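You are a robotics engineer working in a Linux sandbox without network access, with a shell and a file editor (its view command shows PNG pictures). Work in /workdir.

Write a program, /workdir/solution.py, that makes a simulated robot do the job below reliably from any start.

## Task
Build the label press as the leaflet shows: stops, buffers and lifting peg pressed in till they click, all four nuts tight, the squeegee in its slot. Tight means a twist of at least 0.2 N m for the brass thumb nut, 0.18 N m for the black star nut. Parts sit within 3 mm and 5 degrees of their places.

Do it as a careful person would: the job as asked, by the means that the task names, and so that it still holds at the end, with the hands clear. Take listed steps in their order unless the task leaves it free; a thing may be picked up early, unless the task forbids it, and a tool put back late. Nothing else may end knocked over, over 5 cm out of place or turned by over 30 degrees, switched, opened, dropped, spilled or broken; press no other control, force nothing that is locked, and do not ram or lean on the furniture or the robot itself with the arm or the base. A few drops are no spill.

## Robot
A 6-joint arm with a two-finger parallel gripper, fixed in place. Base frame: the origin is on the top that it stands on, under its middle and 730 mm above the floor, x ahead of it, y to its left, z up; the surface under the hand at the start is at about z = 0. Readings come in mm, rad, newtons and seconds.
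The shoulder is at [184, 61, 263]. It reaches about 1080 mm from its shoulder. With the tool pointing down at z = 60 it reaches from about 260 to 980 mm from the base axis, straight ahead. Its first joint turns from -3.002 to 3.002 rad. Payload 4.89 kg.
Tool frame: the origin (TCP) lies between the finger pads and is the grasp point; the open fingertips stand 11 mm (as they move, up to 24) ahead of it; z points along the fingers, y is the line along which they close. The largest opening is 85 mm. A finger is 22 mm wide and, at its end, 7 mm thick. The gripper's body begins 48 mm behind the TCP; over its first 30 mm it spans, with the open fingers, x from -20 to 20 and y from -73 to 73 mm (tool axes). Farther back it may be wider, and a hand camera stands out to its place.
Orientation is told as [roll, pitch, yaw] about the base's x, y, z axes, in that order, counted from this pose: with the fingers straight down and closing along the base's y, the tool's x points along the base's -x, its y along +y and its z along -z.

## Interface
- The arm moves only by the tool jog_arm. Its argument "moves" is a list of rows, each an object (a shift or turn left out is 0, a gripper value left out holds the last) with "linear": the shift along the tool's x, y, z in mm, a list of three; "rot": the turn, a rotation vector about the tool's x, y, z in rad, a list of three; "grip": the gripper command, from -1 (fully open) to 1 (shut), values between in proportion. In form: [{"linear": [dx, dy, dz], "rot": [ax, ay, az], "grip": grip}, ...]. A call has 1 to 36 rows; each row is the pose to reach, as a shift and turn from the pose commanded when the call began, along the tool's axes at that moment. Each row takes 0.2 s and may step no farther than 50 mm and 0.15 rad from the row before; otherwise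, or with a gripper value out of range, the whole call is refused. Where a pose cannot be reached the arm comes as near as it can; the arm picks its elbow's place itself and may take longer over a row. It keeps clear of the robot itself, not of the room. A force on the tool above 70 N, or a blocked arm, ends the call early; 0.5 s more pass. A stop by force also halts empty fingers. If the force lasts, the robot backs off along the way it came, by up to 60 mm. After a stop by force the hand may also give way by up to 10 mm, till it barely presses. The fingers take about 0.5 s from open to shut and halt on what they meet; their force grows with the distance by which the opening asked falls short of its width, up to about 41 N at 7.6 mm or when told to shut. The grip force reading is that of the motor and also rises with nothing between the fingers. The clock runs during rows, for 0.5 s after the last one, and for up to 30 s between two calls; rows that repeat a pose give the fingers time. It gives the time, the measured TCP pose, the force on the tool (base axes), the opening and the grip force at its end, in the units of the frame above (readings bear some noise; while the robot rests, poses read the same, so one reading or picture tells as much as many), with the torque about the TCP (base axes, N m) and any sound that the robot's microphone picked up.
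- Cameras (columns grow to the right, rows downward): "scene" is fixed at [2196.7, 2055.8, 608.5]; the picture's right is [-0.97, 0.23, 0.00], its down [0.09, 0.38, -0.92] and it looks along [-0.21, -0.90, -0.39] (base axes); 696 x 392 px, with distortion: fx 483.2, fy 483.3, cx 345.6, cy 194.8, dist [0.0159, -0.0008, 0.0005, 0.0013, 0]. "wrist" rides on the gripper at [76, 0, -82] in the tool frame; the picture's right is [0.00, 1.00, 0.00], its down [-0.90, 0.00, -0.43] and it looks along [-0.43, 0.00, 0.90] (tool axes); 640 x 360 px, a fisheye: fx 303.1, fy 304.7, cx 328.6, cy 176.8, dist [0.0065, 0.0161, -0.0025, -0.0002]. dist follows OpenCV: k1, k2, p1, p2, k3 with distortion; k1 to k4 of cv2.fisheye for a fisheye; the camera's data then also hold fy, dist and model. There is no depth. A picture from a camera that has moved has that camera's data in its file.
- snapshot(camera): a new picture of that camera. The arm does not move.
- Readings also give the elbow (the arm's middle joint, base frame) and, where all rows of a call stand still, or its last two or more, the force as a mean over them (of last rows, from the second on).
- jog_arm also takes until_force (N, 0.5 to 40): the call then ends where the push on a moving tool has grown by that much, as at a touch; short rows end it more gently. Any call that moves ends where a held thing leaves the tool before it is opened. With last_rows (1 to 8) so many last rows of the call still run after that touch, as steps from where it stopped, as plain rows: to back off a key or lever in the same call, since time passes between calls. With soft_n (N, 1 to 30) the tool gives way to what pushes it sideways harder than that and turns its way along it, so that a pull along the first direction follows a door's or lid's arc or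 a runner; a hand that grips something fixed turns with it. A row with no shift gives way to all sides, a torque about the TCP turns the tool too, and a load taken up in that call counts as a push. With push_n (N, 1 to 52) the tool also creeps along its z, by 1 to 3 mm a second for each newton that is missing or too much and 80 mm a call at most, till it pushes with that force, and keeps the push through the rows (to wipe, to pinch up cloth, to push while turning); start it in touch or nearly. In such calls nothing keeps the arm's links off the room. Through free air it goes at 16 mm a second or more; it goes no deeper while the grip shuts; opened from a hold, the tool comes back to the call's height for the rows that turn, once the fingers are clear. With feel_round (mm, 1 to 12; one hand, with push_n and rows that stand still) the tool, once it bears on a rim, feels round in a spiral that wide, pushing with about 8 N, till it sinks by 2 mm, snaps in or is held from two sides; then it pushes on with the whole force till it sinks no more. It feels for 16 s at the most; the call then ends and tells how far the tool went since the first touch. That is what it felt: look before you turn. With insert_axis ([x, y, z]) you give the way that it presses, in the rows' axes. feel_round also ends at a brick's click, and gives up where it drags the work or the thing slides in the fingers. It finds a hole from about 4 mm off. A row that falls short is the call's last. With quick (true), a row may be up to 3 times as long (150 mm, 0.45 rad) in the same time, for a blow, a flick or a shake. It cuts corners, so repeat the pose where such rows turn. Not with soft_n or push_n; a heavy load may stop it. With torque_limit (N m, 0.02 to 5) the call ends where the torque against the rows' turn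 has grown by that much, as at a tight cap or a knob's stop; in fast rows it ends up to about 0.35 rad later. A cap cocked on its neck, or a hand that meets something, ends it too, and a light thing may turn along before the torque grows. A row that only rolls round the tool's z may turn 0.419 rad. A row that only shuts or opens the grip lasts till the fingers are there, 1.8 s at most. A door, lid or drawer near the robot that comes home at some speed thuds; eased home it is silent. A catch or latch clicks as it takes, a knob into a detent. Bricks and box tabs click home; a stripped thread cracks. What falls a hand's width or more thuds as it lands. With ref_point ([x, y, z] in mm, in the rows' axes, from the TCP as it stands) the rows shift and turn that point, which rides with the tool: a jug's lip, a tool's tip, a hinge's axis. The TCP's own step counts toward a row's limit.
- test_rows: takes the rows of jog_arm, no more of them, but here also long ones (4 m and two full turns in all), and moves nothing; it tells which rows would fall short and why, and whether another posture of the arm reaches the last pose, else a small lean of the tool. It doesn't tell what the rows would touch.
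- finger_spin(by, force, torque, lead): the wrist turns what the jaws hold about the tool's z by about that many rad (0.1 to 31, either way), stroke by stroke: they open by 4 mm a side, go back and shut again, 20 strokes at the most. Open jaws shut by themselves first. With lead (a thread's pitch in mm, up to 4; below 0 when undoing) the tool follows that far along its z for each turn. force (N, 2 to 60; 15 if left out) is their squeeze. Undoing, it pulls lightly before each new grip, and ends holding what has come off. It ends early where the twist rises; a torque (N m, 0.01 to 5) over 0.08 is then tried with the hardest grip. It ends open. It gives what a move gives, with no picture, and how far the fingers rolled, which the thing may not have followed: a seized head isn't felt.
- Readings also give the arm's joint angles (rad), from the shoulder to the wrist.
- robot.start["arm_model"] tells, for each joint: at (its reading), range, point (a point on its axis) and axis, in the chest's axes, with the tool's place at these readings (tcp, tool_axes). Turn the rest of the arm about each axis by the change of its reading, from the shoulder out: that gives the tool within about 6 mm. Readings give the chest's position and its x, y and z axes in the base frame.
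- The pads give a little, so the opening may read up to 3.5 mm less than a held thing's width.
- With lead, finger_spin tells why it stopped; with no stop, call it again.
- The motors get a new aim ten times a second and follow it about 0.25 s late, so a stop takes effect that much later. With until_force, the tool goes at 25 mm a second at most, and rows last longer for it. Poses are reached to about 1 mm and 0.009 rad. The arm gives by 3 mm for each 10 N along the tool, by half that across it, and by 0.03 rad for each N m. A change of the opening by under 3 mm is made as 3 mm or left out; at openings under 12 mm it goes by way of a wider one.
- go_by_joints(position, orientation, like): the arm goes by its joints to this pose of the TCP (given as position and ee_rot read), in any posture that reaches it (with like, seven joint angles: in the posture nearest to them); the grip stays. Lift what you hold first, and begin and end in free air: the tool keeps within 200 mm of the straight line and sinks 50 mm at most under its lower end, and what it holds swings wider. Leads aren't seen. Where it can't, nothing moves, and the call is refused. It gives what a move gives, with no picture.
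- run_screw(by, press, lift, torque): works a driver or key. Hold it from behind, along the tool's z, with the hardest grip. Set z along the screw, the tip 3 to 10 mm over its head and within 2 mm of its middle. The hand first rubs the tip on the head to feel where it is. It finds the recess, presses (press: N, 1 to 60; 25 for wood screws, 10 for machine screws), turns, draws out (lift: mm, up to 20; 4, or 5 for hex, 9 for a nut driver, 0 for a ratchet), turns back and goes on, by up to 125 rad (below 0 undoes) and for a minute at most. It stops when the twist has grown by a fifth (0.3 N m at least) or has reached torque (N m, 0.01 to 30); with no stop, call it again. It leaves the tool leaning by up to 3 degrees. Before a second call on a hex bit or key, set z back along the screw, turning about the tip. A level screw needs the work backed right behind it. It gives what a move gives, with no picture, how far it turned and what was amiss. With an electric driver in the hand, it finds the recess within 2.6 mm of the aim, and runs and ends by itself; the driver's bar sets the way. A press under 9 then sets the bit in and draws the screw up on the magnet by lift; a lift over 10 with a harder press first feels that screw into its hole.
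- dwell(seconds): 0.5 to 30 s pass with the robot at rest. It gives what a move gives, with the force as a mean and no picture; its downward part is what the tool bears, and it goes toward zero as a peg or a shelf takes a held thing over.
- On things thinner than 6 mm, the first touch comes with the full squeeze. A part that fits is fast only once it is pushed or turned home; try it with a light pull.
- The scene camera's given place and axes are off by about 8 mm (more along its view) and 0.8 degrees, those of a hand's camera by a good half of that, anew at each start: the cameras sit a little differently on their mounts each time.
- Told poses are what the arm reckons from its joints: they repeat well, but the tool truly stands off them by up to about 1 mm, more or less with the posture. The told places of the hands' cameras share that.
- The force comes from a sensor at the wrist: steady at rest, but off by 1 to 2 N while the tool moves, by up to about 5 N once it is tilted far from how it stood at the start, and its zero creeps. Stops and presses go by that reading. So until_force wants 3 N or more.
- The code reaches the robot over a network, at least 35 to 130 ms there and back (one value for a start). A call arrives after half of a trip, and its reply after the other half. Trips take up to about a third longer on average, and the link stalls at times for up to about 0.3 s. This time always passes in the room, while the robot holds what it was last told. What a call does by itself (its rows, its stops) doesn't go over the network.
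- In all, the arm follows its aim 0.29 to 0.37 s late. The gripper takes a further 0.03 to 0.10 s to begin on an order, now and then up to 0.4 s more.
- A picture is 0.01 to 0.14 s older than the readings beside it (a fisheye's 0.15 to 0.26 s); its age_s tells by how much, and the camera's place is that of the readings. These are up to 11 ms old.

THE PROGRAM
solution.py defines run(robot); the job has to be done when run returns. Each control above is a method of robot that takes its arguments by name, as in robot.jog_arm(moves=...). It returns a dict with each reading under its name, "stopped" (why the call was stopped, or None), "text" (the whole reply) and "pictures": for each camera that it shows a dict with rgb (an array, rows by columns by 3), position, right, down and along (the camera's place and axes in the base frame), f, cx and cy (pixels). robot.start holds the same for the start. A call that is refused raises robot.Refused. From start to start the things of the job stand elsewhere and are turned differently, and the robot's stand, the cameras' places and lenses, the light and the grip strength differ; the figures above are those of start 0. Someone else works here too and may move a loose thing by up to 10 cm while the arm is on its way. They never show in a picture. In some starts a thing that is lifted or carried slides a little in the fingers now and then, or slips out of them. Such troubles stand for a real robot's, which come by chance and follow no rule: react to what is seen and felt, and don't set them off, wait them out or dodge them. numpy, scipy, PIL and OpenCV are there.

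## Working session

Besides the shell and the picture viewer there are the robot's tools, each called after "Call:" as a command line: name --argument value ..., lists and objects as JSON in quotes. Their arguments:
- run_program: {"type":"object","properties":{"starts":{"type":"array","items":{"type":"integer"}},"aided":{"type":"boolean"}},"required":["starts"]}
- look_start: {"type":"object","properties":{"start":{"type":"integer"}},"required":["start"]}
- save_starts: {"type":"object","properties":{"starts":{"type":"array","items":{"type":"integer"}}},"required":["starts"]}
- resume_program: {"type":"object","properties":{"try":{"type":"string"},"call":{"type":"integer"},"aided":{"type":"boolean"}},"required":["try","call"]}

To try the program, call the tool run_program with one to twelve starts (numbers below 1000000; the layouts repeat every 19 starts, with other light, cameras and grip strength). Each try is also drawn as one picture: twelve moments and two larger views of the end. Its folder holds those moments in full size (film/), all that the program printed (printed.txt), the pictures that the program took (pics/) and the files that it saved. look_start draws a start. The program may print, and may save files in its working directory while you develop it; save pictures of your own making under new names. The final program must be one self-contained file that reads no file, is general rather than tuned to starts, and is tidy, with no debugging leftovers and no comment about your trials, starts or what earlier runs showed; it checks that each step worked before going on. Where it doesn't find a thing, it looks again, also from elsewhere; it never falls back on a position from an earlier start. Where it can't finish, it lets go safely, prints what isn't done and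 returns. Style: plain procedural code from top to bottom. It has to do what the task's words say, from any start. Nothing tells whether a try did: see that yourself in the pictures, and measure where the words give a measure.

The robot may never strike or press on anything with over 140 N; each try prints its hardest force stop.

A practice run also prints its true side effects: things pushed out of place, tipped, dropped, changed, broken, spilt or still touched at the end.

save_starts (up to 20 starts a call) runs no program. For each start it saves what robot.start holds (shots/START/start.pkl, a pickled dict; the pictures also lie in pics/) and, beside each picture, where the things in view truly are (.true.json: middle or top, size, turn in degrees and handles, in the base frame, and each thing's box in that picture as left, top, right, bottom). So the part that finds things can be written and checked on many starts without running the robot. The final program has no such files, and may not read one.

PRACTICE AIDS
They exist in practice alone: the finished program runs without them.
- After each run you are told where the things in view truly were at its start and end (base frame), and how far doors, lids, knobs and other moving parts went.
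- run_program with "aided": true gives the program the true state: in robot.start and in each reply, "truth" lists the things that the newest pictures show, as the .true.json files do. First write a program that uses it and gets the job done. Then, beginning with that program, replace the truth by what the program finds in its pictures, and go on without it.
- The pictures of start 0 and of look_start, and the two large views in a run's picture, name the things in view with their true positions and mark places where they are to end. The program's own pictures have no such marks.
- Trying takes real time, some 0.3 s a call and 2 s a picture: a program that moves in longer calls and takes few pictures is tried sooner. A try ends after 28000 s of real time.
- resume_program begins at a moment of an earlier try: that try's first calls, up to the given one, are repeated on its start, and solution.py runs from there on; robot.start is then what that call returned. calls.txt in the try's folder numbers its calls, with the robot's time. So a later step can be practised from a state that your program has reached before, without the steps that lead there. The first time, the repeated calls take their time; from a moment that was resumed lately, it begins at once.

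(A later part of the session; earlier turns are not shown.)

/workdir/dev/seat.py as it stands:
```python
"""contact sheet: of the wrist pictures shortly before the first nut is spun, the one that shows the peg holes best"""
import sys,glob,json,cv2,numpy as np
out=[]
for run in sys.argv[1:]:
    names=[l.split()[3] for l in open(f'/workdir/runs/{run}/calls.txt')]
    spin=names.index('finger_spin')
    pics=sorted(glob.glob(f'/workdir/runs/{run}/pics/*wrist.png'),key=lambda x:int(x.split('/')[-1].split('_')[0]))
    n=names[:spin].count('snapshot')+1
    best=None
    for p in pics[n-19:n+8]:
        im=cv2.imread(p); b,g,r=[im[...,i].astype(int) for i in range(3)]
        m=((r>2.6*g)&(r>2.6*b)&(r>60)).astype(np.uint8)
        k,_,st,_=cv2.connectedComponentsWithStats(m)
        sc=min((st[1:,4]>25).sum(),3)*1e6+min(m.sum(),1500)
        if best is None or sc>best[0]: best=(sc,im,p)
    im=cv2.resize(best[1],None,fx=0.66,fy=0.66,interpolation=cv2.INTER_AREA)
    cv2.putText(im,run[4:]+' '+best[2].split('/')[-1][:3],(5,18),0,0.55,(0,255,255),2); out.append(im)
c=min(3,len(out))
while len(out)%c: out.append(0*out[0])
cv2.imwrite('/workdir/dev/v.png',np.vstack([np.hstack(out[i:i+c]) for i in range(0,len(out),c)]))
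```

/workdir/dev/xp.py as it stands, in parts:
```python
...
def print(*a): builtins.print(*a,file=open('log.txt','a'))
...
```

Call:
run_program --starts '[315,316,317,318,319,320,321,322,323,324]'

```text
start 315: the program ran to its end; ended at 1593 s after 512 calls; force stops 0; side effects: none; picture: runs/070_start315/film.png
truly, at the start (base frame, mm): press base middle [442.0, -339.0, 26.0], turned 90.0 degrees; blue shim middle [417.0, -129.0, 20.0], turned 90.0 degrees; white bearing block middle [338.0, -83.0, 16.0], turned -139.0 degrees; keeper plate middle [417.0, -9.0, 21.0], turned 90.0 degrees; blue shim middle [417.0, -69.0, 20.0], turned 90.0 degrees; white bearing block middle [333.0, 61.0, 16.0], turned 0.0 degrees; keeper plate middle [417.0, 51.0, 21.0], turned 90.0 degrees; hinge bar middle [525.0, -646.0, 31.0], turned 86.0 degrees; label screen middle [359.0, -731.0, 18.0], turned -88.0 degrees; orange clamp strip middle [623.0, -624.0, 16.0], turned -80.0 degrees; small squeegee middle [335.0, -557.0, 38.0], turned 102.0 degrees; red lay stop middle [562.0, -149.0, 22.0], turned 90.0 degrees; red lay stop middle [562.0, -105.0, 22.0], turned 90.0 degrees; red lay stop middle [562.0, -61.0, 22.0], turned 90.0 degrees; black buffer middle [562.0, -17.0, 23.0], turned 90.0 degrees; black buffer middle [562.0, 27.0, 23.0], turned 90.0 degrees
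truly, at the end (base frame, mm): press base middle [442.0, -338.0, 26.0], turned 89.0 degrees; blue shim middle [345.0, -438.0, 17.0], turned 89.0 degrees; white bearing block middle [345.0, -438.0, 26.0], turned -90.0 degrees; keeper plate middle [348.0, -235.0, 38.0], turned 89.0 degrees; blue shim middle [348.0, -236.0, 17.0], turned 89.0 degrees; white bearing block middle [347.0, -236.0, 26.0], turned -91.0 degrees; keeper plate middle [346.0, -437.0, 38.0], turned 89.0 degrees; hinge bar middle [364.0, -336.0, 41.0], turned 90.0 degrees; label screen middle [461.0, -338.0, 36.0], turned 89.0 degrees; orange clamp strip middle [377.0, -337.0, 49.0], turned -91.0 degrees; small squeegee middle [507.0, -231.0, 43.0], turned 89.0 degrees; brass thumb nut middle [323.0, -437.0, 50.0], turned 91.0 degrees; brass thumb nut middle [326.0, -235.0, 50.0], turned -127.0 degrees; black star nut middle [377.0, -381.0, 61.0], turned 3.0 degrees; black star nut middle [378.0, -291.0, 61.0], turned -46.0 degrees; yellow lifting peg middle [545.0, -339.0, 52.0], turned 62.0 degrees
truly, parts that move: white proof box left lid wing turns from 90 (shut) to 0 (open) degrees: 0 at the start, 0 to 0 on the way, 0 at the end; white proof box lid flap turns from 90 (shut) to 0 (open) degrees: 0 at the start, 0 to 0 on the way, 0 at the end
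star nut: the fingers did not get the star nut
The press is built.

start 316: the program ran to its end; ended at 1820 s after 719 calls; force stops 0; side effects: none; picture: runs/070_start316/film.png
truly, at the start (base frame, mm): press base middle [442.0, -439.0, 26.0], turned 90.0 degrees; blue shim middle [417.0, -229.0, 20.0], turned 90.0 degrees; white bearing block middle [320.0, -155.0, 16.0], turned -73.0 degrees; keeper plate middle [417.0, -109.0, 21.0], turned 90.0 degrees; blue shim middle [417.0, -169.0, 20.0], turned 90.0 degrees; white bearing block middle [329.0, -12.0, 16.0], turned -107.0 degrees; keeper plate middle [417.0, -49.0, 21.0], turned 90.0 degrees; hinge bar middle [548.0, -786.0, 31.0], turned 97.0 degrees; label screen middle [375.0, -816.0, 18.0], turned 97.0 degrees; orange clamp strip middle [624.0, -756.0, 4.0], turned -80.0 degrees; small squeegee middle [392.0, -653.0, 38.0], turned -91.0 degrees; red lay stop middle [526.0, -166.0, 16.0], turned -152.0 degrees; red lay stop middle [562.0, -205.0, 22.0], turned 90.0 degrees; red lay stop middle [428.0, -269.0, 16.0], turned -33.0 degrees; black buffer middle [483.0, -176.0, 18.0], turned -149.0 degrees; black buffer middle [538.0, -70.0, 18.0], turned -16.0 degrees
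truly, at the end (base frame, mm): press base middle [442.0, -438.0, 26.0], turned 89.0 degrees; white bearing block middle [346.0, -538.0, 26.0], turned -90.0 degrees; keeper plate middle [348.0, -336.0, 38.0], turned 89.0 degrees; white bearing block middle [348.0, -336.0, 26.0], turned -90.0 degrees; keeper plate middle [346.0, -538.0, 38.0], turned 90.0 degrees; hinge bar middle [365.0, -437.0, 41.0], turned 90.0 degrees; label screen middle [463.0, -437.0, 36.0], turned 90.0 degrees; orange clamp strip middle [378.0, -437.0, 49.0], turned -90.0 degrees; small squeegee middle [507.0, -331.0, 43.0], turned -91.0 degrees; brass thumb nut middle [326.0, -336.0, 50.0], turned 44.0 degrees; black star nut middle [379.0, -393.0, 61.0], turned 130.0 degrees; black star nut middle [378.0, -483.0, 61.0], turned 34.0 degrees; yellow lifting peg middle [547.0, -438.0, 52.0], turned 174.0 degrees; press leaflet middle [106.0, -370.0, 133.0], turned 85.0 degrees; fittings board middle [442.0, -139.0, 11.0], turned 90.0 degrees; screen board middle [439.0, -768.0, 12.0], turned 97.0 degrees
truly, parts that move: white proof box left side turns from 90 (shut) to 0 (open) degrees: 0 at the start, 0 to 0 on the way, 0 at the end; white proof box left lid wing turns from 90 (shut) to 0 (open) degrees: 0 at the start, 0 to 0 on the way, 0 at the end; white proof box left front ear turns from 90 (shut) to 0 (open) degrees: -0 at the start, -0 to -0 on the way, -0 at the end
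squeegee: the squeegee does not go in
The press is built.

start 317: the program ran to its end; ended at 1689 s after 581 calls; force stops 0; side effects: none; picture: runs/070_start317/film.png
truly, at the start (base frame, mm): press base middle [442.0, -439.0, 26.0], turned 90.0 degrees; blue shim middle [411.0, -227.0, 20.0], turned 89.0 degrees; white bearing block middle [325.0, -190.0, 16.0], turned 179.0 degrees; keeper plate middle [414.0, -107.0, 21.0], turned 89.0 degrees; blue shim middle [413.0, -167.0, 20.0], turned 89.0 degrees; white bearing block middle [328.0, -80.0, 16.0], turned 179.0 degrees; keeper plate middle [415.0, -47.0, 21.0], turned 89.0 degrees; hinge bar middle [522.0, -762.0, 31.0], turned 91.0 degrees; label screen middle [350.0, -839.0, 18.0], turned -57.0 degrees; orange clamp strip middle [589.0, -761.0, 21.0], turned 91.0 degrees; small squeegee middle [381.0, -685.0, 38.0], turned 96.0 degrees; red lay stop middle [526.0, -265.0, 16.0], turned 95.0 degrees; red lay stop middle [557.0, -206.0, 22.0], turned 89.0 degrees; black buffer middle [357.0, -12.0, 18.0], turned 103.0 degrees; brass thumb nut middle [494.0, -229.0, 17.0], turned 89.0 degrees; press leaflet middle [120.0, -377.0, 133.0], turned 80.0 degrees
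truly, at the end (base frame, mm): press base middle [441.0, -438.0, 26.0], turned 90.0 degrees; white bearing block middle [346.0, -336.0, 26.0], turned -90.0 degrees; keeper plate middle [346.0, -337.0, 38.0], turned 90.0 degrees; blue shim middle [347.0, -337.0, 17.0], turned 90.0 degrees; white bearing block middle [346.0, -538.0, 26.0], turned 90.0 degrees; keeper plate middle [346.0, -539.0, 38.0], turned 89.0 degrees; hinge bar middle [364.0, -437.0, 41.0], turned 90.0 degrees; label screen middle [461.0, -438.0, 36.0], turned 90.0 degrees; orange clamp strip middle [377.0, -438.0, 49.0], turned 90.0 degrees; small squeegee middle [507.0, -331.0, 43.0], turned 90.0 degrees; brass thumb nut middle [325.0, -336.0, 50.0], turned 129.0 degrees; black star nut middle [378.0, -392.0, 61.0], turned -9.0 degrees; black star nut middle [377.0, -482.0, 61.0], turned 64.0 degrees; yellow lifting peg middle [544.0, -438.0, 52.0], turned 80.0 degrees; press leaflet middle [120.0, -377.0, 133.0], turned 80.0 degrees; fittings board middle [438.0, -138.0, 11.0], turned 89.0 degrees
truly, parts that move: white proof box left lid wing turns from 90 (shut) to 0 (open) degrees: 0 at the start, 0 to 0 on the way, 0 at the end; white proof box lid flap turns from 90 (shut) to 0 (open) degrees: 0 at the start, 0 to 0 on the way, 0 at the end; white proof box left side turns from 90 (shut) to 0 (open) degrees: 0 at the start, 0 to 0 on the way, 0 at the end; white proof box lid turns from 90 (shut) to 0 (open) degrees: 0 at the start, 0 to 0 on the way, 0 at the end
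The press is built.

start 318: the program ran to its end; ended at 1641 s after 554 calls; force stops 0; side effects: none; picture: runs/070_start318/film.png
truly, at the start (base frame, mm): press base middle [442.0, -439.0, 26.0], turned 90.0 degrees; blue shim middle [417.0, -229.0, 20.0], turned 90.0 degrees; white bearing block middle [330.0, -194.0, 16.0], turned 180.0 degrees; keeper plate middle [417.0, -109.0, 21.0], turned 90.0 degrees; blue shim middle [417.0, -169.0, 20.0], turned 90.0 degrees; white bearing block middle [326.0, -109.0, 16.0], turned -77.0 degrees; keeper plate middle [417.0, -49.0, 21.0], turned 90.0 degrees; hinge bar middle [515.0, -770.0, 31.0], turned 92.0 degrees; label screen middle [327.0, -854.0, 18.0], turned -153.0 degrees; orange clamp strip middle [620.0, -741.0, 4.0], turned 87.0 degrees; small squeegee middle [418.0, -677.0, 38.0], turned 113.0 degrees; red lay stop middle [441.0, -263.0, 16.0], turned 138.0 degrees; red lay stop middle [487.0, -213.0, 16.0], turned -143.0 degrees; black buffer middle [368.0, -269.0, 18.0], turned -76.0 degrees; black buffer middle [562.0, -73.0, 23.0], turned 90.0 degrees; brass thumb nut middle [501.0, -256.0, 17.0], turned -151.0 degrees
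truly, at the end (base frame, mm): press base middle [441.0, -438.0, 26.0], turned 89.0 degrees; blue shim middle [345.0, -538.0, 17.0], turned 89.0 degrees; white bearing block middle [346.0, -538.0, 26.0], turned 90.0 degrees; keeper plate middle [347.0, -335.0, 38.0], turned 89.0 degrees; blue shim middle [348.0, -335.0, 17.0], turned 89.0 degrees; white bearing block middle [348.0, -335.0, 26.0], turned -91.0 degrees; keeper plate middle [345.0, -537.0, 38.0], turned 90.0 degrees; hinge bar middle [364.0, -436.0, 41.0], turned 90.0 degrees; label screen middle [461.0, -436.0, 36.0], turned 90.0 degrees; orange clamp strip middle [377.0, -436.0, 49.0], turned 90.0 degrees; small squeegee middle [507.0, -331.0, 43.0], turned -91.0 degrees; brass thumb nut middle [326.0, -335.0, 50.0], turned -172.0 degrees; brass thumb nut middle [323.0, -537.0, 50.0], turned 115.0 degrees; black star nut middle [377.0, -481.0, 61.0], turned 99.0 degrees; black star nut middle [378.0, -391.0, 61.0], turned 175.0 degrees; yellow lifting peg middle [546.0, -435.0, 52.0], turned -101.0 degrees
truly, parts that move: white proof box left side turns from 90 (shut) to 0 (open) degrees: 0 at the start, 0 to 0 on the way, 0 at the end; white proof box left lid wing turns from 90 (shut) to 0 (open) degrees: 0 at the start, 0 to 0 on the way, 0 at the end; white proof box lid flap turns from 90 (shut) to 0 (open) degrees: 0 at the start, 0 to 0 on the way, 0 at the end; white proof box lid turns from 90 (shut) to 0 (open) degrees: 0 at the start, 0 to 0 on the way, 0 at the end
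The press is built.

start 319: the program ran to its end; ended at 1584 s after 549 calls; force stops 0; side effects: none; picture: runs/070_start319/film.png
truly, at the start (base frame, mm): press base middle [442.0, -339.0, 26.0], turned 90.0 degrees; blue shim middle [417.0, -129.0, 20.0], turned 90.0 degrees; white bearing block middle [314.0, -123.0, 16.0], turned 45.0 degrees; keeper plate middle [417.0, -9.0, 21.0], turned 90.0 degrees; blue shim middle [417.0, -69.0, 20.0], turned 90.0 degrees; white bearing block middle [336.0, -6.0, 16.0], turned -42.0 degrees; keeper plate middle [417.0, 51.0, 21.0], turned 90.0 degrees; hinge bar middle [528.0, -620.0, 31.0], turned 93.0 degrees; label screen middle [357.0, -720.0, 18.0], turned 121.0 degrees; orange clamp strip middle [595.0, -617.0, 21.0], turned 93.0 degrees; small squeegee middle [360.0, -523.0, 38.0], turned 93.0 degrees; red lay stop middle [562.0, -149.0, 22.0], turned 90.0 degrees; red lay stop middle [562.0, -105.0, 22.0], turned 90.0 degrees; red lay stop middle [562.0, -61.0, 22.0], turned 90.0 degrees; black buffer middle [562.0, -17.0, 23.0], turned 90.0 degrees; black buffer middle [562.0, 27.0, 23.0], turned 90.0 degrees
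truly, at the end (base frame, mm): press base middle [441.0, -337.0, 26.0], turned 89.0 degrees; white bearing block middle [345.0, -437.0, 26.0], turned 89.0 degrees; keeper plate middle [348.0, -234.0, 38.0], turned 89.0 degrees; blue shim middle [349.0, -235.0, 16.0], turned 89.0 degrees; white bearing block middle [348.0, -235.0, 26.0], turned -91.0 degrees; keeper plate middle [345.0, -437.0, 38.0], turned 90.0 degrees; hinge bar middle [364.0, -335.0, 41.0], turned 89.0 degrees; label screen middle [461.0, -337.0, 36.0], turned 89.0 degrees; orange clamp strip middle [377.0, -336.0, 49.0], turned 89.0 degrees; small squeegee middle [507.0, -231.0, 43.0], turned 89.0 degrees; brass thumb nut middle [326.0, -234.0, 50.0], turned -142.0 degrees; black star nut middle [377.0, -381.0, 61.0], turned 41.0 degrees; black star nut middle [379.0, -291.0, 61.0], turned -77.0 degrees; yellow lifting peg middle [545.0, -339.0, 52.0], turned -22.0 degrees; press leaflet middle [175.0, -463.0, 133.0], turned 82.0 degrees; screen board middle [445.0, -624.0, 12.0], turned 93.0 degrees
truly, parts that move: white proof box left side turns from 90 (shut) to 0 (open) degrees: 0 at the start, 0 to 0 on the way, 0 at the end; white proof box left front ear turns from 90 (shut) to 0 (open) degrees: -0 at the start, -0 to -0 on the way, -0 at the end; white proof box left lid wing turns from 90 (shut) to 0 (open) degrees: 0 at the start, 0 to 0 on the way, 0 at the end; white proof box back wall turns from 90 (shut) to 0 (open) degrees: -0 at the start, -0 to -0 on the way, -0 at the end
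block: the hand was stopped as it rose
squeegee: the hand was stopped as it rose
The press is built.

start 320: the program ran to its end; ended at 1831 s after 718 calls; force stops 0; side effects: none; picture: runs/070_start320/film.png
truly, at the start (base frame, mm): press base middle [442.0, -439.0, 26.0], turned 90.0 degrees; blue shim middle [417.0, -229.0, 19.0], turned 90.0 degrees; white bearing block middle [313.0, -264.0, 16.0], turned -113.0 degrees; keeper plate middle [417.0, -109.0, 21.0], turned 90.0 degrees; blue shim middle [417.0, -169.0, 19.0], turned 90.0 degrees; white bearing block middle [343.0, -28.0, 16.0], turned -15.0 degrees; keeper plate middle [417.0, -49.0, 21.0], turned 90.0 degrees; hinge bar middle [524.0, -739.0, 31.0], turned 90.0 degrees; label screen middle [325.0, -782.0, 18.0], turned 97.0 degrees; orange clamp strip middle [609.0, -599.0, 12.0], turned 87.0 degrees; small squeegee middle [362.0, -634.0, 38.0], turned 90.0 degrees; red lay stop middle [493.0, -156.0, 16.0], turned -85.0 degrees; red lay stop middle [402.0, -12.0, 16.0], turned -78.0 degrees; red lay stop middle [525.0, -195.0, 16.0], turned 109.0 degrees; black buffer middle [562.0, -117.0, 23.0], turned 90.0 degrees; black buffer middle [533.0, -73.0, 18.0], turned 143.0 degrees
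truly, at the end (base frame, mm): press base middle [442.0, -438.0, 26.0], turned 90.0 degrees; white bearing block middle [348.0, -336.0, 26.0], turned -91.0 degrees; keeper plate middle [348.0, -336.0, 37.0], turned 90.0 degrees; blue shim middle [347.0, -336.0, 16.0], turned 90.0 degrees; white bearing block middle [346.0, -539.0, 26.0], turned -91.0 degrees; keeper plate middle [346.0, -538.0, 37.0], turned 89.0 degrees; hinge bar middle [365.0, -437.0, 41.0], turned 89.0 degrees; label screen middle [462.0, -437.0, 36.0], turned 89.0 degrees; orange clamp strip middle [378.0, -436.0, 49.0], turned 90.0 degrees; small squeegee middle [507.0, -331.0, 43.0], turned 90.0 degrees; brass thumb nut middle [326.0, -336.0, 49.0], turned 65.0 degrees; black star nut middle [378.0, -482.0, 61.0], turned 50.0 degrees; black star nut middle [379.0, -392.0, 61.0], turned 31.0 degrees; yellow lifting peg middle [546.0, -438.0, 52.0], turned 137.0 degrees; press leaflet middle [156.0, -469.0, 133.0], turned 87.0 degrees; fittings board middle [442.0, -139.0, 10.0], turned 90.0 degrees
stop: the stop is not where it was
stop: the stop is not where it was put
block: the hand was stopped as it rose
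hinge bar: the hinge bar does not go in
The press is built.

start 321: the program ran to its end; ended at 1635 s after 539 calls; force stops 0; side effects: none; picture: runs/070_start321/film.png
truly, at the start (base frame, mm): press base middle [392.0, -389.0, 26.0], turned 90.0 degrees; blue shim middle [363.0, -181.0, 20.0], turned 93.0 degrees; white bearing block middle [275.0, -215.0, 16.0], turned 114.0 degrees; keeper plate middle [358.0, -62.0, 21.0], turned 93.0 degrees; blue shim middle [361.0, -122.0, 20.0], turned 93.0 degrees; white bearing block middle [269.0, -40.0, 16.0], turned -177.0 degrees; keeper plate middle [355.0, -2.0, 21.0], turned 93.0 degrees; hinge bar middle [475.0, -689.0, 31.0], turned 90.0 degrees; label screen middle [307.0, -813.0, 18.0], turned -24.0 degrees; orange clamp strip middle [574.0, -587.0, 10.0], turned -91.0 degrees; small squeegee middle [374.0, -630.0, 38.0], turned -135.0 degrees; red lay stop middle [507.0, -151.0, 22.0], turned -14.0 degrees; red lay stop middle [475.0, -72.0, 16.0], turned -91.0 degrees; red lay stop middle [505.0, -107.0, 22.0], turned 93.0 degrees; black buffer middle [503.0, -63.0, 23.0], turned 93.0 degrees; black buffer middle [501.0, -19.0, 23.0], turned 93.0 degrees
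truly, at the end (base frame, mm): press base middle [392.0, -387.0, 26.0], turned 89.0 degrees; blue shim middle [295.0, -487.0, 17.0], turned 89.0 degrees; white bearing block middle [298.0, -284.0, 26.0], turned 89.0 degrees; keeper plate middle [299.0, -284.0, 38.0], turned 89.0 degrees; blue shim middle [299.0, -285.0, 17.0], turned 89.0 degrees; white bearing block middle [295.0, -486.0, 26.0], turned 89.0 degrees; keeper plate middle [295.0, -486.0, 38.0], turned 89.0 degrees; hinge bar middle [314.0, -385.0, 41.0], turned 89.0 degrees; label screen middle [411.0, -386.0, 36.0], turned 89.0 degrees; orange clamp strip middle [327.0, -385.0, 49.0], turned -91.0 degrees; small squeegee middle [457.0, -281.0, 43.0], turned -91.0 degrees; brass thumb nut middle [273.0, -487.0, 50.0], turned 53.0 degrees; brass thumb nut middle [276.0, -285.0, 50.0], turned -111.0 degrees; black star nut middle [327.0, -430.0, 61.0], turned 30.0 degrees; black star nut middle [328.0, -340.0, 61.0], turned 77.0 degrees; yellow lifting peg middle [495.0, -387.0, 52.0], turned 54.0 degrees
block: the block is not where it was
strip: the strip is not where it was put
The press is built.

start 322: the program ran to its end; ended at 1027 s after 526 calls; force stops 0; side effects: none; picture: runs/070_start322/film.png
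truly, at the start (base frame, mm): press base middle [442.0, -339.0, 26.0], turned 90.0 degrees; blue shim middle [417.0, -129.0, 20.0], turned 90.0 degrees; white bearing block middle [317.0, -64.0, 16.0], turned -5.0 degrees; keeper plate middle [417.0, -9.0, 21.0], turned 90.0 degrees; blue shim middle [417.0, -69.0, 20.0], turned 90.0 degrees; white bearing block middle [330.0, 16.0, 16.0], turned 180.0 degrees; keeper plate middle [417.0, 51.0, 21.0], turned 90.0 degrees; hinge bar middle [529.0, -669.0, 31.0], turned 87.0 degrees; label screen middle [354.0, -728.0, 18.0], turned -116.0 degrees; orange clamp strip middle [596.0, -672.0, 21.0], turned 87.0 degrees; small squeegee middle [371.0, -557.0, 38.0], turned 87.0 degrees; red lay stop middle [524.0, -155.0, 16.0], turned -3.0 degrees; red lay stop middle [562.0, -105.0, 22.0], turned 90.0 degrees; red lay stop middle [562.0, -61.0, 22.0], turned 90.0 degrees; black buffer middle [562.0, -17.0, 23.0], turned 90.0 degrees; black buffer middle [562.0, 27.0, 23.0], turned 90.0 degrees
truly, at the end (base frame, mm): press base middle [442.0, -339.0, 26.0], turned 90.0 degrees; blue shim middle [347.0, -238.0, 16.0], turned 90.0 degrees; white bearing block middle [347.0, -238.0, 26.0], turned 90.0 degrees; keeper plate middle [377.0, -276.0, 36.0], turned 93.0 degrees; hinge bar middle [364.0, -339.0, 41.0], turned 90.0 degrees; label screen middle [354.0, -728.0, 18.0], turned -116.0 degrees; orange clamp strip middle [596.0, -672.0, 21.0], turned 87.0 degrees; small squeegee middle [371.0, -557.0, 38.0], turned 87.0 degrees; red lay stop middle [472.0, -392.0, 15.0], turned -107.0 degrees; red lay stop middle [414.0, -364.0, 15.0], turned 124.0 degrees; red lay stop middle [414.0, -314.0, 15.0], turned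 115.0 degrees; black buffer middle [546.0, -279.0, 16.0], turned 61.0 degrees; black buffer middle [546.0, -399.0, 16.0], turned 53.0 degrees; brass thumb nut middle [502.0, -111.0, 17.0], turned 110.0 degrees; brass thumb nut middle [500.0, -69.0, 17.0], turned 90.0 degrees; black star nut middle [500.0, -9.0, 17.0], turned 90.0 degrees
truly, parts that move: white proof box left lid wing turns from 90 (shut) to 0 (open) degrees: 0 at the start, 0 to 0 on the way, 0 at the end; white proof box left side turns from 90 (shut) to 0 (open) degrees: 0 at the start, 0 to 0 on the way, 0 at the end
keeper: the hand was stopped on its way
Not done: keeper, thumb nut, thumb nut, screen, strip, star nut, star nut, lifting peg, squeegee

start 323: the program ran to its end; ended at 1771 s after 617 calls; force stops 0; side effects: none; picture: runs/070_start323/film.png
truly, at the start (base frame, mm): press base middle [442.0, -339.0, 26.0], turned 90.0 degrees; blue shim middle [417.0, -129.0, 20.0], turned 90.0 degrees; white bearing block middle [320.0, -79.0, 16.0], turned 77.0 degrees; keeper plate middle [417.0, -9.0, 21.0], turned 90.0 degrees; blue shim middle [417.0, -69.0, 20.0], turned 90.0 degrees; white bearing block middle [330.0, 16.0, 16.0], turned -180.0 degrees; keeper plate middle [417.0, 51.0, 21.0], turned 90.0 degrees; hinge bar middle [522.0, -628.0, 31.0], turned 93.0 degrees; label screen middle [316.0, -693.0, 18.0], turned 129.0 degrees; orange clamp strip middle [632.0, -597.0, 4.0], turned 95.0 degrees; small squeegee middle [354.0, -532.0, 38.0], turned 93.0 degrees; red lay stop middle [334.0, 71.0, 16.0], turned 12.0 degrees; brass thumb nut middle [500.0, -69.0, 17.0], turned 90.0 degrees; black star nut middle [500.0, -9.0, 17.0],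 turned 90.0 degrees; black star nut middle [517.0, 88.0, 17.0], turned 134.0 degrees; press leaflet middle [116.0, -489.0, 133.0], turned 77.0 degrees
truly, at the end (base frame, mm): press base middle [441.0, -337.0, 26.0], turned 89.0 degrees; white bearing block middle [347.0, -235.0, 26.0], turned 89.0 degrees; keeper plate middle [348.0, -234.0, 38.0], turned 90.0 degrees; white bearing block middle [344.0, -437.0, 26.0], turned 89.0 degrees; keeper plate middle [346.0, -437.0, 38.0], turned 89.0 degrees; hinge bar middle [363.0, -336.0, 41.0], turned 89.0 degrees; label screen middle [461.0, -338.0, 36.0], turned 88.0 degrees; orange clamp strip middle [377.0, -335.0, 49.0], turned 89.0 degrees; small squeegee middle [507.0, -231.0, 43.0], turned 89.0 degrees; brass thumb nut middle [326.0, -235.0, 50.0], turned -4.0 degrees; black star nut middle [376.0, -381.0, 61.0], turned -125.0 degrees; black star nut middle [377.0, -291.0, 61.0], turned 74.0 degrees; yellow lifting peg middle [545.0, -340.0, 52.0], turned 3.0 degrees; press leaflet middle [116.0, -489.0, 133.0], turned 77.0 degrees; screen board middle [440.0, -632.0, 12.0], turned 93.0 degrees; fittings board middle [442.0, -39.0, 11.0], turned 90.0 degrees
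truly, parts that move: white proof box left side turns from 90 (shut) to 0 (open) degrees: 0 at the start, 0 to 0 on the way, 0 at the end; white proof box left lid wing turns from 90 (shut) to 0 (open) degrees: 0 at the start, 0 to 0 on the way, 0 at the end; white proof box lid flap turns from 90 (shut) to 0 (open) degrees: 0 at the start, 0 to 0 on the way, 0 at the end
The press is built.

start 324: the program ran to its end; ended at 1633 s after 584 calls; force stops 0; side effects: none; picture: runs/070_start324/film.png
truly, at the start (base frame, mm): press base middle [442.0, -389.0, 26.0], turned 90.0 degrees; blue shim middle [417.0, -179.0, 19.0], turned 90.0 degrees; white bearing block middle [329.0, -111.0, 16.0], turned 56.0 degrees; keeper plate middle [417.0, -59.0, 21.0], turned 90.0 degrees; blue shim middle [417.0, -119.0, 19.0], turned 90.0 degrees; white bearing block middle [330.0, -34.0, 16.0], turned -180.0 degrees; keeper plate middle [417.0, 1.0, 21.0], turned 90.0 degrees; hinge bar middle [508.0, -688.0, 31.0], turned 95.0 degrees; label screen middle [338.0, -797.0, 18.0], turned 44.0 degrees; orange clamp strip middle [603.0, -678.0, 14.0], turned 87.0 degrees; small squeegee middle [337.0, -598.0, 38.0], turned 95.0 degrees; red lay stop middle [468.0, -215.0, 16.0], turned -79.0 degrees; red lay stop middle [322.0, -187.0, 16.0], turned 82.0 degrees; black buffer middle [562.0, -67.0, 23.0], turned 90.0 degrees; black buffer middle [532.0, -12.0, 18.0], turned -172.0 degrees; brass thumb nut middle [500.0, -179.0, 17.0], turned 90.0 degrees
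truly, at the end (base frame, mm): press base middle [441.0, -387.0, 26.0], turned 89.0 degrees; blue shim middle [345.0, -487.0, 16.0], turned 90.0 degrees; white bearing block middle [347.0, -285.0, 26.0], turned 90.0 degrees; keeper plate middle [348.0, -286.0, 37.0], turned 89.0 degrees; blue shim middle [347.0, -286.0, 16.0], turned 89.0 degrees; white bearing block middle [345.0, -488.0, 26.0], turned -91.0 degrees; keeper plate middle [345.0, -487.0, 37.0], turned 89.0 degrees; hinge bar middle [364.0, -386.0, 41.0], turned 89.0 degrees; label screen middle [461.0, -388.0, 36.0], turned 89.0 degrees; orange clamp strip middle [377.0, -387.0, 49.0], turned 88.0 degrees; small squeegee middle [508.0, -282.0, 43.0], turned 89.0 degrees; brass thumb nut middle [323.0, -487.0, 49.0], turned 37.0 degrees; brass thumb nut middle [325.0, -285.0, 49.0], turned 68.0 degrees; black star nut middle [377.0, -431.0, 61.0], turned 58.0 degrees; black star nut middle [378.0, -341.0, 61.0], turned -29.0 degrees; yellow lifting peg middle [545.0, -389.0, 52.0], turned -34.0 degrees
truly, parts that move: white proof box left lid wing turns from 90 (shut) to 0 (open) degrees: 0 at the start, 0 to 0 on the way, 0 at the end; white proof box lid turns from 90 (shut) to 0 (open) degrees: 0 at the start, 0 to 0 on the way, 0 at the end; white proof box lid flap turns from 90 (shut) to 0 (open) degrees: 0 at the start, 0 to 0 on the way, 0 at the end; white proof box back wall turns from 90 (shut) to 0 (open) degrees: -0 at the start, -0 to -0 on the way, -0 at the end; white proof box left side turns from 90 (shut) to 0 (open) degrees: 0 at the start, 0 to 0 on the way, 0 at the end
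stop: the hand was stopped on its way
The press is built.
```

```bash
cd /workdir; python3 dev/seat.py 070_start315 070_start316 070_start317 070_start318 070_start319 070_start320 070_start321 070_start323 070_start324; python3 -c "
from PIL import Image; print(Image.open('dev/v.png').size)"; cat runs/070_start322/printed.txt; wc -l runs/070_start322/calls.txt; ls runs/070_start322/pics | wc -l; sed -n '/^def search/,/^def /p' solution.py
```

```text
(1266, 714)
keeper: the hand was stopped on its way
Not done: keeper, thumb nut, thumb nut, screen, strip, star nut, star nut, lifting peg, squeegee
526 runs/070_start322/calls.txt
322
def search(kind, spot, views=()):
    """Look for the parts of a kind round a spot and then farther and farther out, till none is missing."""
    kinds = [other for other in PARTS if PARTS[other][1] == PARTS[kind][1]]
    span = span_of(kind)
    tiles = apply(state['table'], grid((-120, 90), np.arange(-480, 481, 240), [0]))[:, :2]
    tiles = tiles[np.argsort(size(tiles - spot[:2]))]
    for centre, reach in [(spot[:2], span + 45), (spot[:2], span + 150)] + [(tile, span + 140) for tile in tiles]:
        views = views or look_over(centre, (reach, reach), np.clip(2.3 * reach, 175, 250 + 0.6 * span))
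        renew_parts(views, centre, (reach, reach), kinds)
        if len(things(kind)) == PARTS[kind][0]:
            return
        views = ()


def find_base(views):
```

View /workdir/dev/v.png

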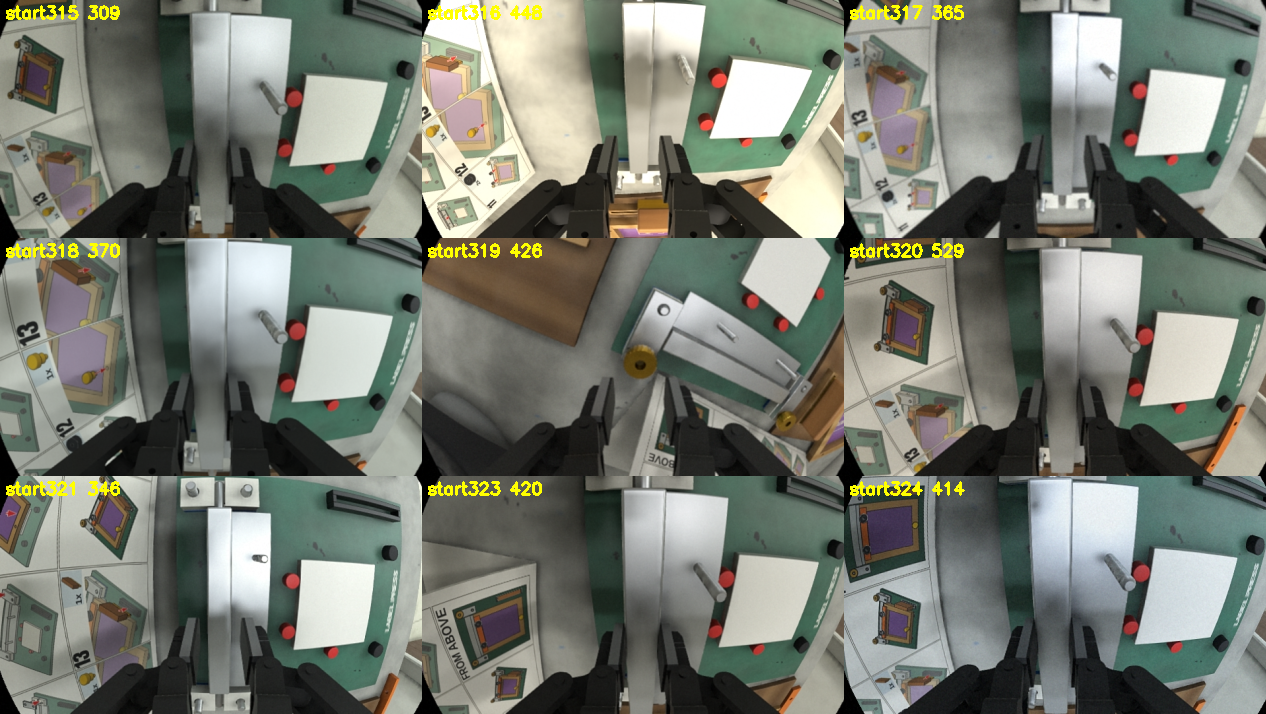

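```bash
cd /workdir; cut -c1-150 runs/070_start322/calls.txt | sed -n '300,345p'; ls runs/070_start322/pics | tail -130 | head -60 | tr '\n' ' '; ls runs/070_start322/film; cat src/g_world.py
```

```text
300 639.9 s jog_arm
301 641.0 s jog_arm
302 643.8 s jog_arm
303 646.2 s jog_arm
304 646.4 s snapshot
305 648.3 s jog_arm
306 650.3 s jog_arm
307 651.7 s jog_arm
308 653.5 s jog_arm
309 656.5 s jog_arm
310 658.1 s jog_arm
311 659.9 s jog_arm
312 663.6 s jog_arm
313 663.7 s snapshot
314 665.7 s jog_arm
315 665.9 s snapshot
316 668.5 s jog_arm
317 668.6 s snapshot
318 670.3 s jog_arm
319 670.4 s snapshot
320 673.7 s jog_arm
321 673.8 s snapshot
322 676.1 s jog_arm
323 676.2 s snapshot
324 678.5 s jog_arm
325 678.6 s snapshot
326 680.9 s jog_arm
327 681.0 s snapshot
328 685.1 s jog_arm
329 685.2 s snapshot
330 687.2 s jog_arm
331 687.4 s snapshot
332 689.6 s jog_arm
333 689.8 s snapshot
334 691.8 s jog_arm
335 692.0 s snapshot
336 694.8 s jog_arm
337 694.9 s snapshot
338 696.9 s jog_arm
339 697.1 s snapshot
340 699.3 s jog_arm
341 699.5 s snapshot
342 701.5 s jog_arm
343 701.7 s snapshot
344 707.0 s jog_arm
345 707.2 s snapshot
418_wrist.json 418_wrist.png 420_wrist.json 420_wrist.png 422_wrist.json 422_wrist.png 424_wrist.json 424_wrist.png 427_wrist.json 427_wrist.png 429_wrist.json 429_wrist.png 431_wrist.json 431_wrist.png 433_wrist.json 433_wrist.png 435_wrist.json 435_wrist.png 438_wrist.json 438_wrist.png 440_wrist.json 440_wrist.png 442_wrist.json 442_wrist.png 444_wrist.json 444_wrist.png 446_wrist.json 446_wrist.png 451_wrist.json 451_wrist.png 458_wrist.json 458_wrist.png 463_wrist.json 463_wrist.png 467_wrist.json 467_wrist.png 469_wrist.json 469_wrist.png 471_wrist.json 471_wrist.png 473_wrist.json 473_wrist.png 476_wrist.json 476_wrist.png 478_wrist.json 478_wrist.png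 480_wrist.json 480_wrist.png 482_wrist.json 482_wrist.png 484_wrist.json 484_wrist.png 486_wrist.json 486_wrist.png 488_wrist.json 488_wrist.png 490_wrist.json 490_wrist.png 492_wrist.json 492_wrist.png 00_0s.png
01_54s.png
02_106s.png
03_191s.png
04_240s.png
05_300s.png
06_374s.png
07_462s.png
08_572s.png
09_707s.png
10_873s.png
11_1027s.png
from f_move import *
# ---------------------------------------------------------------- looking round

BENCH = np.array([430.0, -400]), np.array([330.0, 600])
LARGE = ('hinge bar', 'screen', 'strip', 'squeegee')
SMALL = tuple(kind for kind in PARTS if kind not in LARGE)

# For each board: the parts that it holds, its place along the table, and over what reach and from how high to look.
BOARDS = {'fittings board': (SMALL, 300, (195, 185), 240), 'screen board': (LARGE, -300, (250, 280), 270)}


def loose(*kinds):
    return [thing for thing in things(*kinds) if not thing.get('built')]


def press_so_far():
    return [thing for thing in state['things'] if thing.get('built')]


def forget(gone):
    state['things'] = [thing for thing in state['things'] if not any(thing is other for other in gone)]


def look_over(centre, reach, height, yaw=0.0):
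    """Views that show each point of an area from two places or more."""
    rows, columns = np.maximum(np.round(2 * np.array(reach) / height / (0.62, 0.8)), (1, 2))
    views = []
    for i in np.arange(1, 2 * rows, 2) / rows - 1:
        for j in (np.arange(1, 2 * columns, 2) / columns - 1)[::-1 if len(views) // columns % 2 else 1]:
            x = centre[0] + i * reach[0]
            eye = x, centre[1] + j * max(reach[1], 110), height
            views.append(look_from(eye, (x, centre[1] + 0.7 * j * reach[1], 20), yaw))
    return views


def renew_parts(views, centre, reach, kinds):
    """Replace what is known of the loose parts in an area by what the views show."""
    forget([thing for thing in loose(*kinds) if all(np.abs(middle(thing)[:2] - centre) < np.subtract(reach, 12))])
    wanted = {kind: PARTS[kind][0] - len(things(kind)) for kind in kinds}
    state['things'] += find_parts(views, wanted, centre, reach, state['things'])


def renew_board(views, name, centre, reach):
    known = things(name)
    forget(known)
    for board in known:
        board['pose'], board['score'] = fit(views, SHAPES[name], board['pose'], LEVEL, scenery(), (6, 4, 2.5, 2))
    board = best(known + [find_fixture(views, name, centre, reach, scenery())])
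    if board['score'] > 0.35:
        state['things'].append(board)


def survey_board(name, yaw=0.0):
    """Look over a board, and find it and the parts on and round it."""
    kinds, offset, reach, height = BOARDS[name]
    centre = apply(state['table'], (0, offset, 0))[:2]
    views = look_over(centre, reach, height, yaw)
    renew_board(views, name, centre, (280, 280))
    renew_parts(views, centre, np.add(reach, 20), kinds)
    for thing in things(name): note('  board', describe(thing))  # dev


def fit_together(views, group, fitted, T, slack, reaches=(6, 4, 2.5, 1.5)):
    """Move a group of things as one, by the edges of some of them; tells whether they are where they were."""
    others = near(scenery(*fitted), T[:3, 3], 250)
    found, share = fit(views, moved(shape_of(*fitted), inv(T)), T, slack, others, reaches)
    note('   refit', fitted[0]['kind'], len(fitted), (inv(T) @ found)[:3, 3], turn_of(inv(T) @ found) * 1000, share)  # dev
    for thing in group if share > 0.4 else ():
        thing['pose'] = found @ inv(T) @ thing['pose']
    return share > 0.4


def refit(views, group, host=None):
    """Correct the poses of the press or a board; what turns with the hinge has some play, and so has a host in that."""
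    T, hinged = group[0]['pose'], [thing for thing in group if thing['kind'] in HINGED]
    fixed = [thing for thing in group if thing['kind'] not in HINGED]
    if not any(fit_together(views, group, fitted, flat(*T[:2, 3], 0, yaw_of(T)), (4, 4, 0.4, 0.002, 0.002, 0.03))
               for fitted in (fixed, group)):
        return False
    pivot, play = group[0]['pose'] @ flat(-64, 0, 0), (0.4, 2, 0.02, 1e-4, 1e-4, 0.008)
    if len(hinged) > 1:
        fit_together(views, hinged, hinged, pivot, play, (11, 7, 4, 2.5, 1.5))
    for thing in hinged:
        if thing is host or len(hinged) == 1:
            fit_together(views, [thing], [thing], pivot, play)
    return True


def check_fixture(group):
    """Look where the press or a board stands, and find it again if it has been moved."""
    were = [thing['pose'] for thing in group]
    views = look_over(were[0][:2, 3], (150, 150), 330)
    if refit(views, group):
        return
    for found in (find_fixture(views, group[0]['kind'], were[0][:2, 3], (320, 320)).get('pose', were[0]), were[0]):
        for thing, was in zip(group, were):
            thing['pose'] = found @ inv(were[0]) @ was
        if refit(views, group):
            return


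def search(kind, spot, views=()):
    """Look for the parts of a kind round a spot and then farther and farther out, till none is missing."""
    kinds = [other for other in PARTS if PARTS[other][1] == PARTS[kind][1]]
    span = span_of(kind)
    tiles = apply(state['table'], grid((-120, 90), np.arange(-480, 481, 240), [0]))[:, :2]
    tiles = tiles[np.argsort(size(tiles - spot[:2]))]
    for centre, reach in [(spot[:2], span + 45), (spot[:2], span + 150)] + [(tile, span + 140) for tile in tiles]:
        views = views or look_over(centre, (reach, reach), np.clip(2.3 * reach, 175, 250 + 0.6 * span))
        renew_parts(views, centre, (reach, reach), kinds)
        note('   search', kind, centre, reach, [describe(thing) for thing in loose(*kinds)])  # dev
        if len(things(kind)) == PARTS[kind][0]:
            return
        views = ()


def find_base(views):
    """Find the base, and calibrate the camera on it from all round."""
    base = find_fixture(views, 'base', *BENCH)
    if base['score'] < 0.2:
        base = find_fixture(look_over(*BENCH, 400), 'base', *BENCH)
    if base['score'] < 0.2:
        raise Mishap('the base is not to be seen')
    centre = base['pose'][:3, 3]
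    stands = ((0, 0, 260, 0), (90, 0, 270, 0), (0, -90, 260, -1.6), (0, 70, 280, -1.6), (-50, 0, 300, -3),
              (90, 0, 260, -3), (0, 60, 280, 1.2))
    close = [look_from(centre + stand[:3], centre, stand[3]) for stand in stands]
    for _ in range(3):
        base['pose'], share = fit(views + close, SHAPES['base'], base['pose'], LEVEL,
                                  reaches=(22, 22, 16, 12, 9, 7, 5, 3, 2, 1.5), calibrate=True)
        note('base', base['pose'][:3, 3], yaw_of(base['pose']), share, state['mount_error'][:3, 3], turn_of(state['mount_error']) * 1000)  # dev
        if share > 0.72:
            break
    if share < 0.55:
        raise Mishap('the base could not be measured')
    return dict(base, built=True)


def survey():
    """Find the leaflet, the base, the two boards and the parts on them."""
    go(shifted(tool(), (390 - tool()[2, 3]) * Z), rest=0)
    overview = []
    for eye, point in [((400, y, 480), (400, y, 0)) for y in (-750, -420, -90)] + [((480, -420, 480), (200, -420, 60))]:
        go(aimed(np.array(eye, float), np.array(point, float), 0))
        overview.append(look())
    balance_white(overview)
    state['things'] = [find_leaflet(overview)]
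    state['things'] = [find_base(overview), find_leaflet(overview)]
    renew_parts(overview, *BENCH, ['screen'])
    for name in BOARDS:
        renew_board(overview, name, *BENCH)
    state['table'] = find_table(overview, things('base', *BOARDS))
    for name in BOARDS:
        survey_board(name)
    for kinds, offset, _, _ in BOARDS.values():
        for kind in kinds:
            if len(things(kind)) < PARTS[kind][0]:
                search(kind, apply(state['table'], (0, offset, 0)))
    for thing in state['things']: note(describe(thing))  # dev
```

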